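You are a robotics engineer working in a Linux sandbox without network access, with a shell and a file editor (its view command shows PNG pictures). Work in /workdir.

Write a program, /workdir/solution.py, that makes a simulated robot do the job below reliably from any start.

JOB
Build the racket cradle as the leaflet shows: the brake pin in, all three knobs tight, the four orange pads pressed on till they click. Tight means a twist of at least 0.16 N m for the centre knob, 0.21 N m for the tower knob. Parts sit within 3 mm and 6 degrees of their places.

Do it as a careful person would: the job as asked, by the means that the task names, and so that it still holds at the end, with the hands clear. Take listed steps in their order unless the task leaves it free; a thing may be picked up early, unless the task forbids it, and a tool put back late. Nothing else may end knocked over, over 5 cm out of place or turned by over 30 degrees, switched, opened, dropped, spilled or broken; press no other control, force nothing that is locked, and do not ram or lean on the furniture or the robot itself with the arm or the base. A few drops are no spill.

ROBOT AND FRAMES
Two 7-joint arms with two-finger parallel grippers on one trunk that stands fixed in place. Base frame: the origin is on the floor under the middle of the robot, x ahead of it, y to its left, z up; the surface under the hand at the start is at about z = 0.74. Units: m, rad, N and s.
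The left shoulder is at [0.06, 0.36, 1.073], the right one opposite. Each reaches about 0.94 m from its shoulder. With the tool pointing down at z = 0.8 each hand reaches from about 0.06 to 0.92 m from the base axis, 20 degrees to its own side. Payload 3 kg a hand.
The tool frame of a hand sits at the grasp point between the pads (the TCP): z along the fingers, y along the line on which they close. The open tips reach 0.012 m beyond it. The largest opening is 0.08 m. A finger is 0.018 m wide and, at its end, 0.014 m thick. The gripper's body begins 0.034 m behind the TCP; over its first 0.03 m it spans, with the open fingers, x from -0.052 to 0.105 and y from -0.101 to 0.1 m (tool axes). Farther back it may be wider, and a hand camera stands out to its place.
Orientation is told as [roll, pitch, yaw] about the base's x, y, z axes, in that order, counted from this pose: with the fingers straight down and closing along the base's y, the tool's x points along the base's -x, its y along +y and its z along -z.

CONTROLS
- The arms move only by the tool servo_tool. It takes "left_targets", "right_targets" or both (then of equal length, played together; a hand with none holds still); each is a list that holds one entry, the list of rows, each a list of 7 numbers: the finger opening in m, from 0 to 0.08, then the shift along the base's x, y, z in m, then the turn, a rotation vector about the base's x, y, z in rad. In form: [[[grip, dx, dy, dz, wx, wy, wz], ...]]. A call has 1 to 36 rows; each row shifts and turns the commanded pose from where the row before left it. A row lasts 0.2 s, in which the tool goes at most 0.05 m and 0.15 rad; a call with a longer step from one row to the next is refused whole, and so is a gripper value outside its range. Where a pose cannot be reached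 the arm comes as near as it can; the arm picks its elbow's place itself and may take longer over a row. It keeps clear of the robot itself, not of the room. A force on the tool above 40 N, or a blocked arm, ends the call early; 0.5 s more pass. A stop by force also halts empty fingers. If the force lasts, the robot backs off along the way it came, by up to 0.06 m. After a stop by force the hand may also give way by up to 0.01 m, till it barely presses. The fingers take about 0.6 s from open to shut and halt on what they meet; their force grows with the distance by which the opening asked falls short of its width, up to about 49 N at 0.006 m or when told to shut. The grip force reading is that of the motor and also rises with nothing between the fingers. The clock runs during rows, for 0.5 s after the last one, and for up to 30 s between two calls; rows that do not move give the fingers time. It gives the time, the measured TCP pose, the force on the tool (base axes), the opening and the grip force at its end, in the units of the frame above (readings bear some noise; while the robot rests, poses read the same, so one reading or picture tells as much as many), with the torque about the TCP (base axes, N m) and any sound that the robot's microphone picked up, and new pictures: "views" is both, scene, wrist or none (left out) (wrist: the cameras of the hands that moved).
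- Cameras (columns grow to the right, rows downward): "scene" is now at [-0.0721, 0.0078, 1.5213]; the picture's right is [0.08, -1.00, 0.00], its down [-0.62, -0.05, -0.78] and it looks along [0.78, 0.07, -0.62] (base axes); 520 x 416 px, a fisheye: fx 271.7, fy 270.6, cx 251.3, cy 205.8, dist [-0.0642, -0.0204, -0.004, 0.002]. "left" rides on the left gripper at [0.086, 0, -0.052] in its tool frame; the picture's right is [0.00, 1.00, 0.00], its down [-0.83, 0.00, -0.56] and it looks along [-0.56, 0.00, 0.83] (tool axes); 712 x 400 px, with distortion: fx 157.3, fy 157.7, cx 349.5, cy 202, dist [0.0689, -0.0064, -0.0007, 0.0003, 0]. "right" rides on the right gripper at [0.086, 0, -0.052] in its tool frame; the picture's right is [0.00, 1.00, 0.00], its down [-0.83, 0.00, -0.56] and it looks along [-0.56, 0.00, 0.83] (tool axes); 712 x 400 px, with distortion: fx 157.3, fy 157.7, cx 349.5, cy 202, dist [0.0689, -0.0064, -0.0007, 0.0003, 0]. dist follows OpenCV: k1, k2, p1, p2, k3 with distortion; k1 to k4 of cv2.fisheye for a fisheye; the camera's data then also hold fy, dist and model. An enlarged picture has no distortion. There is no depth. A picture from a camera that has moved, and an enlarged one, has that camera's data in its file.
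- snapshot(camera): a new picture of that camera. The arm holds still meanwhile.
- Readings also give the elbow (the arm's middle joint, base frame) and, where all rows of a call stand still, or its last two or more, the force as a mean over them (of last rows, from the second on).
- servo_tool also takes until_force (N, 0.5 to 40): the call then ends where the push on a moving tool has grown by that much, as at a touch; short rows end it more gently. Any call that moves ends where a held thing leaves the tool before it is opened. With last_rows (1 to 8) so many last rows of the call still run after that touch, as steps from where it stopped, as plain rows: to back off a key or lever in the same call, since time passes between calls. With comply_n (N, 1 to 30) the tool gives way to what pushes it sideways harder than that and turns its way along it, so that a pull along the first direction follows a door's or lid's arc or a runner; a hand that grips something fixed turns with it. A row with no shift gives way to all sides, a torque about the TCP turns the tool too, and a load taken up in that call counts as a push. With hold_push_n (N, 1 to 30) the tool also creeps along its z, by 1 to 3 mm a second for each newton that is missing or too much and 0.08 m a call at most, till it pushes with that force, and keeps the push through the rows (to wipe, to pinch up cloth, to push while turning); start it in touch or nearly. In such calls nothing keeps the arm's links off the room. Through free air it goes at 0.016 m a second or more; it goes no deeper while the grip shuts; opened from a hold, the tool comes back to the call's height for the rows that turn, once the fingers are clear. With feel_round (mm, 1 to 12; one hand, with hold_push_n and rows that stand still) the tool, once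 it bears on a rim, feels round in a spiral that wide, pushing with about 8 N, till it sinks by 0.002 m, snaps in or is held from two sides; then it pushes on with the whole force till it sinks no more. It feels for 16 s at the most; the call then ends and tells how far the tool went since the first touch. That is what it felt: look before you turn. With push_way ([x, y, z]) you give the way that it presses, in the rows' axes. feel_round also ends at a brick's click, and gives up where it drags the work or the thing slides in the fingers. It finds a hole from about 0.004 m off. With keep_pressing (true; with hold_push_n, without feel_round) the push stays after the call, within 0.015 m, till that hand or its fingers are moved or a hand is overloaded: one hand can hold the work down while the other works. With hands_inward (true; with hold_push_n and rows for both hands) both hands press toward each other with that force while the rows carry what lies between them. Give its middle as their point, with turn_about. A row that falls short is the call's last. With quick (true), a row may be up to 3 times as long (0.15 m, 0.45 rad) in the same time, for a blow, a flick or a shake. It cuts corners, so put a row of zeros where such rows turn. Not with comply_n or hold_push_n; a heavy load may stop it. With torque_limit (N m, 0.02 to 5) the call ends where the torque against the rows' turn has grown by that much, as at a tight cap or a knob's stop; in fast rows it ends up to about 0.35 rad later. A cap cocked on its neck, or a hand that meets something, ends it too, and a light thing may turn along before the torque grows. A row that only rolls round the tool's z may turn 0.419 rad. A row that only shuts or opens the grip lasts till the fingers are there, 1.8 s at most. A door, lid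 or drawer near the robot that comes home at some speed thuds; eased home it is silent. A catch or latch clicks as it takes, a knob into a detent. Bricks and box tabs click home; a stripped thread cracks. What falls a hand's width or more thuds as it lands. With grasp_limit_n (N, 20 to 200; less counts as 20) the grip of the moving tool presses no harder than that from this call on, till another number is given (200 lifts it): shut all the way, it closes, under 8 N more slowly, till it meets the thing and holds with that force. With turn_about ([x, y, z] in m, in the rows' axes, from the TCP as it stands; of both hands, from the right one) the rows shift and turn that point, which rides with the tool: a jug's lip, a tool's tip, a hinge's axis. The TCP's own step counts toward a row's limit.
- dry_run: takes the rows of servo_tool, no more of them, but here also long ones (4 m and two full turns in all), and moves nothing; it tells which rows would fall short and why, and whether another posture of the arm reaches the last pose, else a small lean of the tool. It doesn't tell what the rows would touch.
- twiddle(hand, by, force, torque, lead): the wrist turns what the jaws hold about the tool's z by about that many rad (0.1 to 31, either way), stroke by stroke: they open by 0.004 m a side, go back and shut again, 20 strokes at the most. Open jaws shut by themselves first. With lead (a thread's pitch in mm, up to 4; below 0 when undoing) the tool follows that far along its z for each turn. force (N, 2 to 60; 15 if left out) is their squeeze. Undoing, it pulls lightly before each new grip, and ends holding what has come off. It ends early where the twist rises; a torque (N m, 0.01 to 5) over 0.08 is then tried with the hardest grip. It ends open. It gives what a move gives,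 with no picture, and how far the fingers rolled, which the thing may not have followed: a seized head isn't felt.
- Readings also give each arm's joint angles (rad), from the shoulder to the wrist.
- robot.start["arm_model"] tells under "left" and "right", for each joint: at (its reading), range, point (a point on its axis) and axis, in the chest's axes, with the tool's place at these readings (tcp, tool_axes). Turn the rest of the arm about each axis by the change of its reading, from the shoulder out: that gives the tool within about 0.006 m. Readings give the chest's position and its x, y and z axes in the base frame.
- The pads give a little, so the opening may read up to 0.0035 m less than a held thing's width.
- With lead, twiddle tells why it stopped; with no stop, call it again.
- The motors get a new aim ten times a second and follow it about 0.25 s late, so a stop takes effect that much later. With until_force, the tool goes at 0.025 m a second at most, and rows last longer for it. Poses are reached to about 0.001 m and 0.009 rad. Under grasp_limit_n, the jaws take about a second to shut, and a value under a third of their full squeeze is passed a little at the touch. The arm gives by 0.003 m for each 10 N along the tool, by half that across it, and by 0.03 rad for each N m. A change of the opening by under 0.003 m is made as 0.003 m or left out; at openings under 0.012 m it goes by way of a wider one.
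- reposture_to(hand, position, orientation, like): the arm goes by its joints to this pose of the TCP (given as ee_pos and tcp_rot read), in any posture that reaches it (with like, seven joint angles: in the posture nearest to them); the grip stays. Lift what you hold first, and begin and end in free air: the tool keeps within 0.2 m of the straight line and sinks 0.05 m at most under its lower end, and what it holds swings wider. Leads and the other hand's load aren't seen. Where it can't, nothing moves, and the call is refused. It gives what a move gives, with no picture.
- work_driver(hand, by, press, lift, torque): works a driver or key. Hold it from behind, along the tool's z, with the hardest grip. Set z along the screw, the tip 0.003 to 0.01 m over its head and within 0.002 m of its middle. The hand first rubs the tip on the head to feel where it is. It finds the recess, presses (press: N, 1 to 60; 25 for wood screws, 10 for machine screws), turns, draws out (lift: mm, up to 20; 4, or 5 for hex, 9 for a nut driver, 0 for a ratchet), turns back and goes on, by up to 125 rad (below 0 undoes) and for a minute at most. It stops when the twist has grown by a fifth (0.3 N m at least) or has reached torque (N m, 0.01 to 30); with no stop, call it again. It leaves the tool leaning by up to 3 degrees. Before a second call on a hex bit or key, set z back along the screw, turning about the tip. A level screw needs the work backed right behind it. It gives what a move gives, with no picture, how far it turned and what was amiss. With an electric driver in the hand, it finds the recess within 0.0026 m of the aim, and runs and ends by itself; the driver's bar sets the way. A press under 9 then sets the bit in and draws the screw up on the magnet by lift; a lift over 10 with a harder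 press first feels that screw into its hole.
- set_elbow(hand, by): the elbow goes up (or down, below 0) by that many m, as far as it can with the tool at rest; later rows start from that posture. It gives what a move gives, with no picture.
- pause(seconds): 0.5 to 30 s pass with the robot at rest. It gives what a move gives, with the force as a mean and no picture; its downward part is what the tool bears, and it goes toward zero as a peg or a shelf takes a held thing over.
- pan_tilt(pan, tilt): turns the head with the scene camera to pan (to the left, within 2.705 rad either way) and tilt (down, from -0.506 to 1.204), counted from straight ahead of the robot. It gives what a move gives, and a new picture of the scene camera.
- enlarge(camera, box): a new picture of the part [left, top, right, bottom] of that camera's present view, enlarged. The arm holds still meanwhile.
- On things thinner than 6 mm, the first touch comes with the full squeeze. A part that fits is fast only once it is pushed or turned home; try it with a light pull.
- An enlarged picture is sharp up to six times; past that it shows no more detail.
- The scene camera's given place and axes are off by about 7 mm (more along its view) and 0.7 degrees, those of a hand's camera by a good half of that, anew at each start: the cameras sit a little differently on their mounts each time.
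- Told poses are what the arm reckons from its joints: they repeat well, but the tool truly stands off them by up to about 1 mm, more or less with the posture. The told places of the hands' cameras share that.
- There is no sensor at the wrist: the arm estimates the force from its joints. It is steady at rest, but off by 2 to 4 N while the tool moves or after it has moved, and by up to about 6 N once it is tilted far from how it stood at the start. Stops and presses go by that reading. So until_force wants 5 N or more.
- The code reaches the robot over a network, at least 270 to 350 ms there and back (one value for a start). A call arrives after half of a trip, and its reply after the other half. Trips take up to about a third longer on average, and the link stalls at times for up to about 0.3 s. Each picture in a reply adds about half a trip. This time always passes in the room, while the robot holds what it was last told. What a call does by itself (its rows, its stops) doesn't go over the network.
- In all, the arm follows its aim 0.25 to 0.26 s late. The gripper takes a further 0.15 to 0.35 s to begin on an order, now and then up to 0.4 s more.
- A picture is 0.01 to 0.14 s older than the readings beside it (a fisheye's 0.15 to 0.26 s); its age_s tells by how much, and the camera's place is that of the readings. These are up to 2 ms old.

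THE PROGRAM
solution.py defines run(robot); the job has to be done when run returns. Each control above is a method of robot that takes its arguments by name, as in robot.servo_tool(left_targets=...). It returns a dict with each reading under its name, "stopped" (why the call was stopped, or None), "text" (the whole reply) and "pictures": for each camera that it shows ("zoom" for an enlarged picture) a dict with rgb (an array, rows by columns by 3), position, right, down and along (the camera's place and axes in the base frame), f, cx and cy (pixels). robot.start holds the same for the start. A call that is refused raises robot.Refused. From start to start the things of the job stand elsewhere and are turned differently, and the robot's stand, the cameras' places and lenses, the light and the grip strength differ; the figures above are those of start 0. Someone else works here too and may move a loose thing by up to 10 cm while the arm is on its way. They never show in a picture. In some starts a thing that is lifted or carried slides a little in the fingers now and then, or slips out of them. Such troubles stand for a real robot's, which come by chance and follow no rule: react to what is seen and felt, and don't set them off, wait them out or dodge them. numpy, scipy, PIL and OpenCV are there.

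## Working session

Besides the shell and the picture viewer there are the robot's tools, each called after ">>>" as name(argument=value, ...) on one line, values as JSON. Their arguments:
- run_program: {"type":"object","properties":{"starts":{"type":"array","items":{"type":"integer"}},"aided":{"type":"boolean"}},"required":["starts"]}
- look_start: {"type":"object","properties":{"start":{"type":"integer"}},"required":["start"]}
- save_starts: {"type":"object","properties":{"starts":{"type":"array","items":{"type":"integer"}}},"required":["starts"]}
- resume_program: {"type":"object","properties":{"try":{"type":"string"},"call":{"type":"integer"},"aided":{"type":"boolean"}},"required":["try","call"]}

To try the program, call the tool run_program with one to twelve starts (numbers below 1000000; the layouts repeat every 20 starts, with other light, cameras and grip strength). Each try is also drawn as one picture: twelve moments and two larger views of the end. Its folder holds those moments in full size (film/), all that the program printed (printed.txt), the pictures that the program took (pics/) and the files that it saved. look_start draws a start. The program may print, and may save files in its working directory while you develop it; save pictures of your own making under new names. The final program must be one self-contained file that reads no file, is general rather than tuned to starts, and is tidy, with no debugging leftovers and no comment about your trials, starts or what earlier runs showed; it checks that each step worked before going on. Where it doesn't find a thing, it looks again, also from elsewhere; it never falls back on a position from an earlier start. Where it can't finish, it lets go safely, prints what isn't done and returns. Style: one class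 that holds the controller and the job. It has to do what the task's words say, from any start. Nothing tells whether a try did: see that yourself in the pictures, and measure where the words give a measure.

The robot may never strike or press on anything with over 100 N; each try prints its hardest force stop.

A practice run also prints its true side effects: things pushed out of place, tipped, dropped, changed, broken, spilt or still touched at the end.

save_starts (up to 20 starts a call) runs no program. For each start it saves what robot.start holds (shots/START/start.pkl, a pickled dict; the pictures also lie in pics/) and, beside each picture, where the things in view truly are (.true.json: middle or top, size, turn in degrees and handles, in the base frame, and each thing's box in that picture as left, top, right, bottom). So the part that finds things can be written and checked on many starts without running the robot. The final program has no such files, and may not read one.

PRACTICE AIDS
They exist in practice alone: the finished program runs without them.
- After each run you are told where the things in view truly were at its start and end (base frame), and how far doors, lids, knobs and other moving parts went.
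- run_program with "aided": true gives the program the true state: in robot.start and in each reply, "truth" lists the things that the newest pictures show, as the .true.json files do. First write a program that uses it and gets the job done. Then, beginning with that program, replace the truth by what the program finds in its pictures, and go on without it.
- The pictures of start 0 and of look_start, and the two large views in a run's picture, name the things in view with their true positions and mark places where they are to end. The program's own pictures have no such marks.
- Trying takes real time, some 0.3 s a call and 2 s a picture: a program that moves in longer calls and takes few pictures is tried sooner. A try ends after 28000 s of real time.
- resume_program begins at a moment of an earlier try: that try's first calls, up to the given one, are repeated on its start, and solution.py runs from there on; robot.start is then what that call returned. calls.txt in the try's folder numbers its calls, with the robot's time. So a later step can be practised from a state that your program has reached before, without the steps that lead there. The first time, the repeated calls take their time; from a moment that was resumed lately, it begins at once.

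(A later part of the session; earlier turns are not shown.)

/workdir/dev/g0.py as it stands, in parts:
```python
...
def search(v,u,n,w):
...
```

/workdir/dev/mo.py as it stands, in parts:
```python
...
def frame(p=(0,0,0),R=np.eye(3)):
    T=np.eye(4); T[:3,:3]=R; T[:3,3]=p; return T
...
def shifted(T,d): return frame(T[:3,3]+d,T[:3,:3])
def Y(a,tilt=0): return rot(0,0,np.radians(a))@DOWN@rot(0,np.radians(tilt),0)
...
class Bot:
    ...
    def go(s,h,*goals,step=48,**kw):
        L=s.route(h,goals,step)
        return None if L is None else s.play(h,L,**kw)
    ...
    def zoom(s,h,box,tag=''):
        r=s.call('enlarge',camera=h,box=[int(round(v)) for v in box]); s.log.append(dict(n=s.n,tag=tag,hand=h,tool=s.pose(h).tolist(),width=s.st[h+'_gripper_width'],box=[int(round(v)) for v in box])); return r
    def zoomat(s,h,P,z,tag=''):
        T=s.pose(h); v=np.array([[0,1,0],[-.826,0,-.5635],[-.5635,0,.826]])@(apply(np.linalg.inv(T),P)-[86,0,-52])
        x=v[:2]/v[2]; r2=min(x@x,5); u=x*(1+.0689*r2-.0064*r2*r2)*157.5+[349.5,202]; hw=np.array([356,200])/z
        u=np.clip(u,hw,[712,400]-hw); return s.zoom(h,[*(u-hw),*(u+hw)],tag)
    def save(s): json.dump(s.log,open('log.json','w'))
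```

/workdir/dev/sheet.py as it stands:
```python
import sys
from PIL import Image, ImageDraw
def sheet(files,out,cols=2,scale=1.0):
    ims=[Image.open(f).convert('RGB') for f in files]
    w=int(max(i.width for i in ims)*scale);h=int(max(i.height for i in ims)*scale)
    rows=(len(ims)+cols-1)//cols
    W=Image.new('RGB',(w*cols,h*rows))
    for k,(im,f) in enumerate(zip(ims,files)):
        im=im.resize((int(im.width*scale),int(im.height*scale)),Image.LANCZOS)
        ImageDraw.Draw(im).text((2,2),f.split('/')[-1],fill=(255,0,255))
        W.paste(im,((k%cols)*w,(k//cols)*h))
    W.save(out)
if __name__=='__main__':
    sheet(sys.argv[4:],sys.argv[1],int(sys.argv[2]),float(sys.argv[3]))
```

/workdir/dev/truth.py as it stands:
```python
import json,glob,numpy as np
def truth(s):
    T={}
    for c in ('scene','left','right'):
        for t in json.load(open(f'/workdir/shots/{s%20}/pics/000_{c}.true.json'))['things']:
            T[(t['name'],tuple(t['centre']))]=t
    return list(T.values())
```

>>> run_program(starts=[0,4,10], aided=true)

```text
start 0: the program ran to its end; ended at 58 s after 35 calls; force stops 0; side effects: none; picture: runs/009_start0/film.png
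truly, at the start (base frame, m): cradle base middle [0.436, 0.152, 0.78], turned 160.0 degrees; thrust ring middle [0.53, -0.251, 0.752], turned -79.0 degrees; turntable bar middle [0.664, 0.099, 0.79], turned -96.0 degrees; brake pin middle [0.364, -0.248, 0.757], turned -17.0 degrees; tower block middle [0.382, -0.336, 0.773], turned 118.0 degrees; shoulder arm middle [0.57, 0.423, 0.776], turned 2.0 degrees; head support middle [0.353, 0.478, 0.775], turned 69.0 degrees; tower block middle [0.468, -0.322, 0.773], turned 57.0 degrees; shoulder arm middle [0.455, 0.419, 0.776], turned 2.0 degrees; head support middle [0.36, 0.365, 0.775], turned -88.0 degrees; centre knob middle [0.602, -0.19, 0.757], turned 90.0 degrees; tower knob middle [0.455, -0.205, 0.757], turned 90.0 degrees; shoulder pad middle [0.482, -0.12, 0.752], turned -9.0 degrees; shoulder pad middle [0.531, -0.182, 0.761], turned -109.0 degrees; tower knob middle [0.357, -0.187, 0.757], turned 65.0 degrees; shoulder pad middle [0.538, -0.33, 0.761], turned 127.0 degrees
truly, at the end (base frame, m): cradle base middle [0.436, 0.152, 0.78], turned 160.0 degrees; thrust ring middle [0.53, -0.251, 0.752], turned -79.0 degrees; turntable bar middle [0.664, 0.099, 0.79], turned -96.0 degrees; brake pin middle [0.364, -0.248, 0.757], turned -17.0 degrees; tower block middle [0.382, -0.336, 0.773], turned 118.0 degrees; shoulder arm middle [0.57, 0.423, 0.776], turned 2.0 degrees; head support middle [0.353, 0.478, 0.775], turned 69.0 degrees; tower block middle [0.468, -0.322, 0.773], turned 57.0 degrees; shoulder arm middle [0.455, 0.419, 0.776], turned 2.0 degrees; head support middle [0.36, 0.365, 0.775], turned -88.0 degrees; centre knob middle [0.602, -0.19, 0.757], turned 90.0 degrees; tower knob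 middle [0.455, -0.205, 0.757], turned 90.0 degrees; shoulder pad middle [0.482, -0.12, 0.752], turned -9.0 degrees; shoulder pad middle [0.531, -0.182, 0.761], turned -109.0 degrees; tower knob middle [0.357, -0.187, 0.757], turned 65.0 degrees; shoulder pad middle [0.538, -0.33, 0.761], turned 127.0 degrees
real 1798481387.8771951 1798481431.0772953 clock 57.2

start 4: the program ran to its end; ended at 58 s after 35 calls; force stops 0; side effects: none; picture: runs/009_start4/film.png
truly, at the start (base frame, m): cradle base middle [0.441, 0.172, 0.78], turned -149.0 degrees; thrust ring middle [0.602, -0.255, 0.752], turned 90.0 degrees; turntable bar middle [0.656, 0.099, 0.79], turned -79.0 degrees; brake pin middle [0.57, -0.329, 0.772], turned 149.0 degrees; tower block middle [0.536, -0.236, 0.773], turned 43.0 degrees; shoulder arm middle [0.57, 0.455, 0.776], turned 1.0 degrees; head support middle [0.357, 0.503, 0.775], turned -89.0 degrees; tower block middle [0.53, -0.309, 0.773], turned -91.0 degrees; shoulder arm middle [0.455, 0.452, 0.776], turned 1.0 degrees; head support middle [0.359, 0.398, 0.775], turned -89.0 degrees; centre knob middle [0.602, -0.19, 0.757], turned 90.0 degrees; tower knob middle [0.455, -0.205, 0.757], turned 90.0 degrees; shoulder pad middle [0.57, -0.135, 0.753], turned 47.0 degrees; shoulder pad middle [0.406, -0.242, 0.761], turned -166.0 degrees; tower knob middle [0.455, -0.305, 0.757], turned 90.0 degrees; shoulder pad middle [0.383, -0.281, 0.761], turned 90.0 degrees
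truly, at the end (base frame, m): cradle base middle [0.441, 0.172, 0.78], turned -149.0 degrees; thrust ring middle [0.602, -0.255, 0.752], turned 90.0 degrees; turntable bar middle [0.656, 0.099, 0.79], turned -79.0 degrees; brake pin middle [0.57, -0.329, 0.772], turned 149.0 degrees; tower block middle [0.536, -0.236, 0.773], turned 43.0 degrees; shoulder arm middle [0.57, 0.455, 0.776], turned 1.0 degrees; head support middle [0.357, 0.503, 0.775], turned -89.0 degrees; tower block middle [0.53, -0.309, 0.773], turned -91.0 degrees; shoulder arm middle [0.455, 0.452, 0.776], turned 1.0 degrees; head support middle [0.359, 0.398, 0.775], turned -89.0 degrees; centre knob middle [0.602, -0.19, 0.757], turned 90.0 degrees; tower knob middle [0.455, -0.205, 0.757], turned 90.0 degrees; shoulder pad middle [0.57, -0.135, 0.753], turned 47.0 degrees; shoulder pad middle [0.406, -0.242, 0.761], turned -166.0 degrees; tower knob middle [0.455, -0.305, 0.757], turned 90.0 degrees; shoulder pad middle [0.383, -0.281, 0.761], turned 90.0 degrees
real 1798481387.8987925 1798481430.8280942 clock 57.0

start 10: the program ran to its end; ended at 49 s after 35 calls; force stops 0; side effects: none; picture: runs/009_start10/film.png
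truly, at the start (base frame, m): cradle base middle [0.431, 0.084, 0.78], turned -117.0 degrees; thrust ring middle [0.592, -0.223, 0.752], turned -90.0 degrees; turntable bar middle [0.627, 0.117, 0.79], turned -78.0 degrees; brake pin middle [0.541, -0.282, 0.756], turned -16.0 degrees; tower block middle [0.475, -0.144, 0.773], turned -91.0 degrees; shoulder arm middle [0.586, 0.487, 0.776], turned 7.0 degrees; head support middle [0.369, 0.515, 0.775], turned -83.0 degrees; tower block middle [0.517, -0.211, 0.773], turned 4.0 degrees; shoulder arm middle [0.472, 0.473, 0.776], turned 7.0 degrees; head support middle [0.387, 0.365, 0.775], turned -9.0 degrees; centre knob middle [0.602, -0.14, 0.757], turned 90.0 degrees; tower knob middle [0.38, -0.17, 0.757], turned -113.0 degrees; shoulder pad middle [0.483, -0.086, 0.753], turned -24.0 degrees; shoulder pad middle [0.438, -0.211, 0.761], turned 91.0 degrees; tower knob middle [0.455, -0.255, 0.757], turned 90.0 degrees; shoulder pad middle [0.498, -0.299, 0.761], turned -87.0 degrees
truly, at the end (base frame, m): cradle base middle [0.431, 0.084, 0.78], turned -117.0 degrees; thrust ring middle [0.592, -0.223, 0.752], turned -90.0 degrees; turntable bar middle [0.627, 0.117, 0.79], turned -78.0 degrees; brake pin middle [0.541, -0.282, 0.756], turned -16.0 degrees; tower block middle [0.475, -0.144, 0.773], turned -91.0 degrees; shoulder arm middle [0.586, 0.487, 0.776], turned 7.0 degrees; head support middle [0.369, 0.515, 0.775], turned -83.0 degrees; tower block middle [0.517, -0.211, 0.773], turned 4.0 degrees; shoulder arm middle [0.472, 0.473, 0.776], turned 7.0 degrees; head support middle [0.387, 0.365, 0.775], turned -9.0 degrees; centre knob middle [0.602, -0.14, 0.757], turned 90.0 degrees; tower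 knob middle [0.38, -0.17, 0.757], turned -113.0 degrees; shoulder pad middle [0.483, -0.086, 0.753], turned -24.0 degrees; shoulder pad middle [0.438, -0.211, 0.761], turned 91.0 degrees; tower knob middle [0.455, -0.255, 0.757], turned 90.0 degrees; shoulder pad middle [0.498, -0.299, 0.761], turned -87.0 degrees
real 1798481387.9127655 1798481425.8575017 clock 48.2
```

```bash
cd /workdir; tail -n 2 runs/009*/printed.txt runs/01*/printed.txt
```

```text
==> runs/009_start0/printed.txt <==
real 1798481387.8771951 1798481431.0772953 clock 57.2

==> runs/009_start10/printed.txt <==
real 1798481387.9127655 1798481425.8575017 clock 48.2

==> runs/009_start4/printed.txt <==
real 1798481387.8987925 1798481430.8280942 clock 57.0tail: cannot open 'runs/01*/printed.txt' for reading: No such file or directory
```

```bash
cd /workdir; python3 dev/sheet.py /tmp/a.png 3 0.8 $(ls runs/009_start4/pics/*zoom.png | head -12);  python3 dev/sheet.py /tmp/b.png 3 0.8 $(ls runs/009_start4/pics/*zoom.png | tail -9) $(ls runs/009_start10/pics/*zoom.png | tail -9 | head -3); cat runs/009_start4/pics/002_zoom.json; cat runs/009_start4/pics/003_zoom.json
```

```text
{"position": [0.3733, -0.3004, 1.1523], "right": [-0.0018, 1.0, 0.0002], "down": [0.8264, 0.0013, 0.563], "along": [0.563, 0.0012, -0.8264], "f": 169.7, "cx": 353.0, "cy": 200.1, "age_s": 0.031}{"position": [0.3733, -0.3002, 1.1521], "right": [-0.0018, 1.0, 0.0], "down": [0.8266, 0.0014, 0.5627], "along": [0.5627, 0.0011, -0.8266], "f": 326.8, "cx": 355.3, "cy": 298.6, "age_s": 0.039}
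```

View /tmp/a.png

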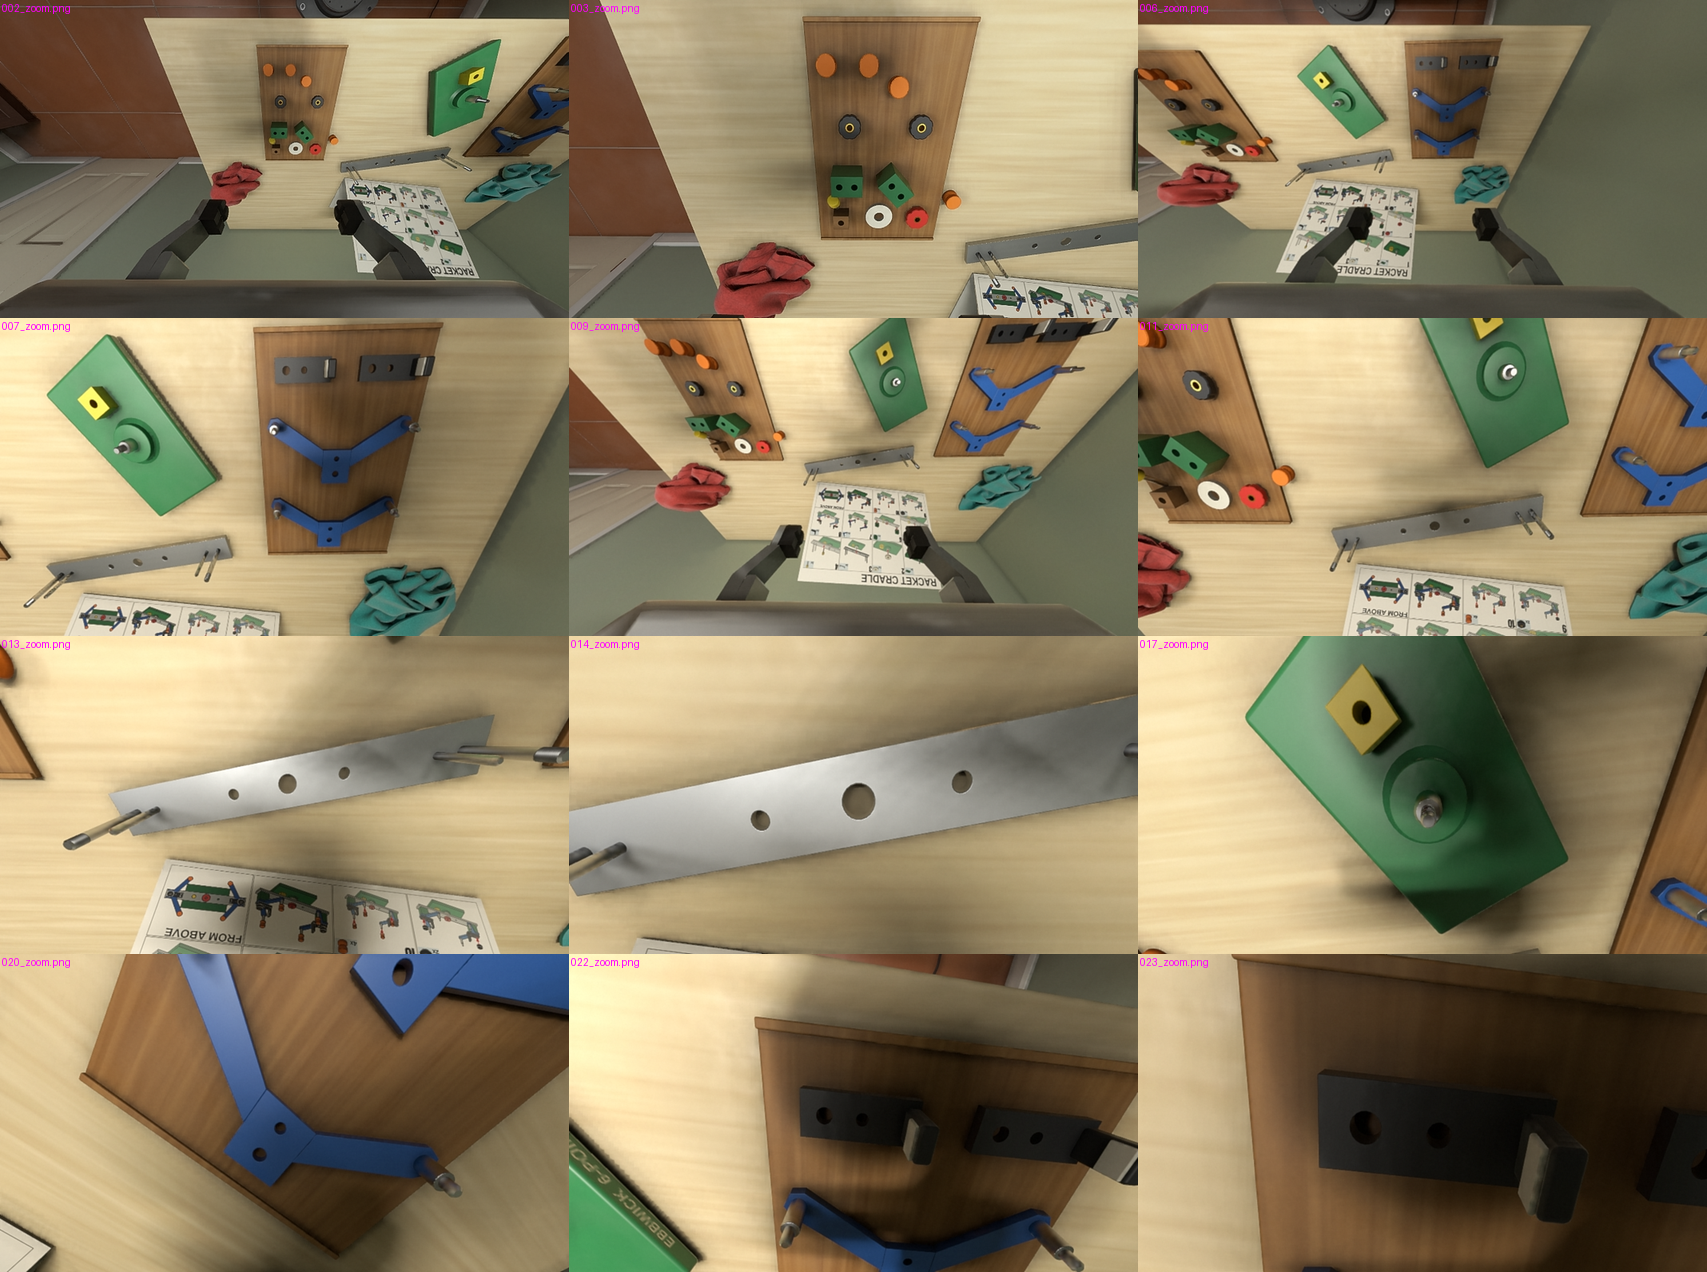

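View /tmp/b.png

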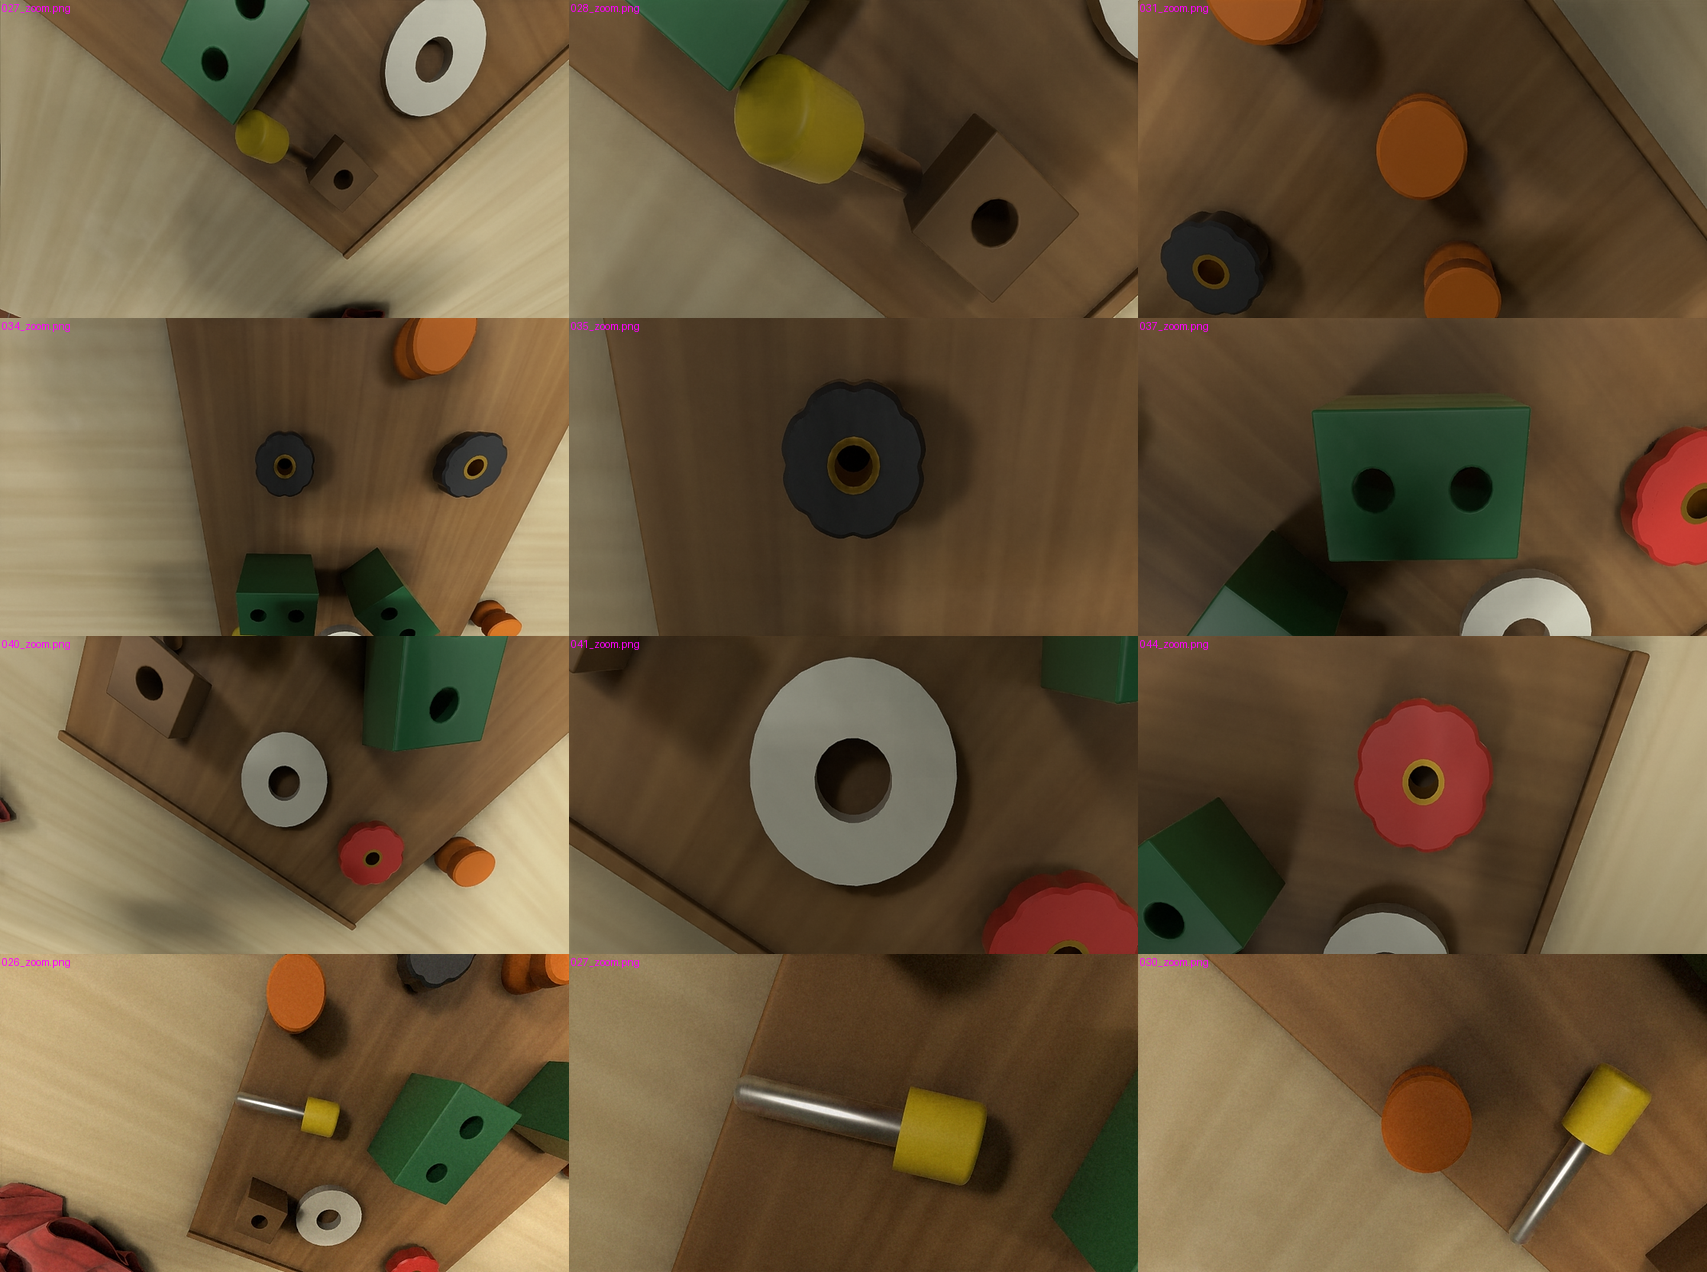

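```bash
cd /workdir; cat > solution.py <<'E'
import sys,os,time,re
sys.path.insert(0,'/workdir/dev')
from mo import *
from truth import truth
def run(robot):
    t0=time.time(); seed=int(re.search(r'start(\d+)',os.getcwd()).group(1)); T=truth(seed); rng=np.random.default_rng(seed); b=Bot(robot)
    def station(h,p):
        b.go(h,shifted(b.cmd[h],[0,0,max(0,1090-b.cmd[h][2,3])]),frame(p,Y(0)))
    def of(n,k=1): return sorted([t for t in T if t['name']==n],key=lambda t:-t['tilt']+rng.random())[:k]
    def mean(*n): return np.mean([t['centre'] for t in T if t['name'] in n],0)*1e3
    def tray(h,c):
        station(h,(min(c[0]+10,720),c[1],1090)); b.zoomat(h,(c[0],c[1],750),1.9,'survey tray')
        p=np.array([min(c[0],740),c[1],890])
        for a in (-100,0,100) if h=='left' else (100,0,-100):
            if b.go(h,frame(p,Y(a))) is not None: b.zoomat(h,(p[0],p[1],730),1.8,'calib')
    def look(h,t,dz=110,zs=(2,5),span=150):
        P=np.array(t['centre'])*1e3; P[2]=min(P[2],760)
        for a in [*rng.uniform(-span,span,8),-180,-150,150]:
            R=Y(a); G=frame(P-R@[60,0,dz],R); z=max(b.cmd[h][2,3],G[2,3])
            if b.go(h,shifted(b.cmd[h],[0,0,z-b.cmd[h][2,3]]),shifted(G,[0,0,z-G[2,3]]),G) is not None:
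                for k in zs: b.zoomat(h,P,k,t['name'])
                return
    station('right',(460,-300,1100)); b.zoom('right',[0,0,712,400],'survey wide')
    station('left',(480,200,1100)); b.zoom('left',[0,0,712,400],'survey wide')
    c=(mean('cradle base')+mean('turntable bar'))/2
    station('left',(min(c[0],700),c[1],1090)); b.zoomat('left',(c[0],c[1],750),1.7,'survey middle')
    look('left',of('turntable bar')[0],170,(1.6,),25)
    look('left',of('cradle base')[0],140,(2,))
    tray('left',mean('shoulder arm')-[40,0,0])
    look('left',of('shoulder arm')[0],120,(2,),100)
    look('left',of('head support')[0],110,(2,4))
    b.go('left',shifted(b.cmd['left'],[0,0,100]),frame((330,430,1120),Y(0)))
    tray('right',mean('centre knob','tower knob','tower block','shoulder pad','thrust ring','brake pin'))
    for n in ('brake pin','shoulder pad','tower knob','tower block','thrust ring','centre knob'):
        look('right',of(n)[0],110,(2,5) if n in('brake pin',) else (3.5,),90)
    b.save(); print('real',round(time.time()-t0))
E
```

```text
(no output)
```

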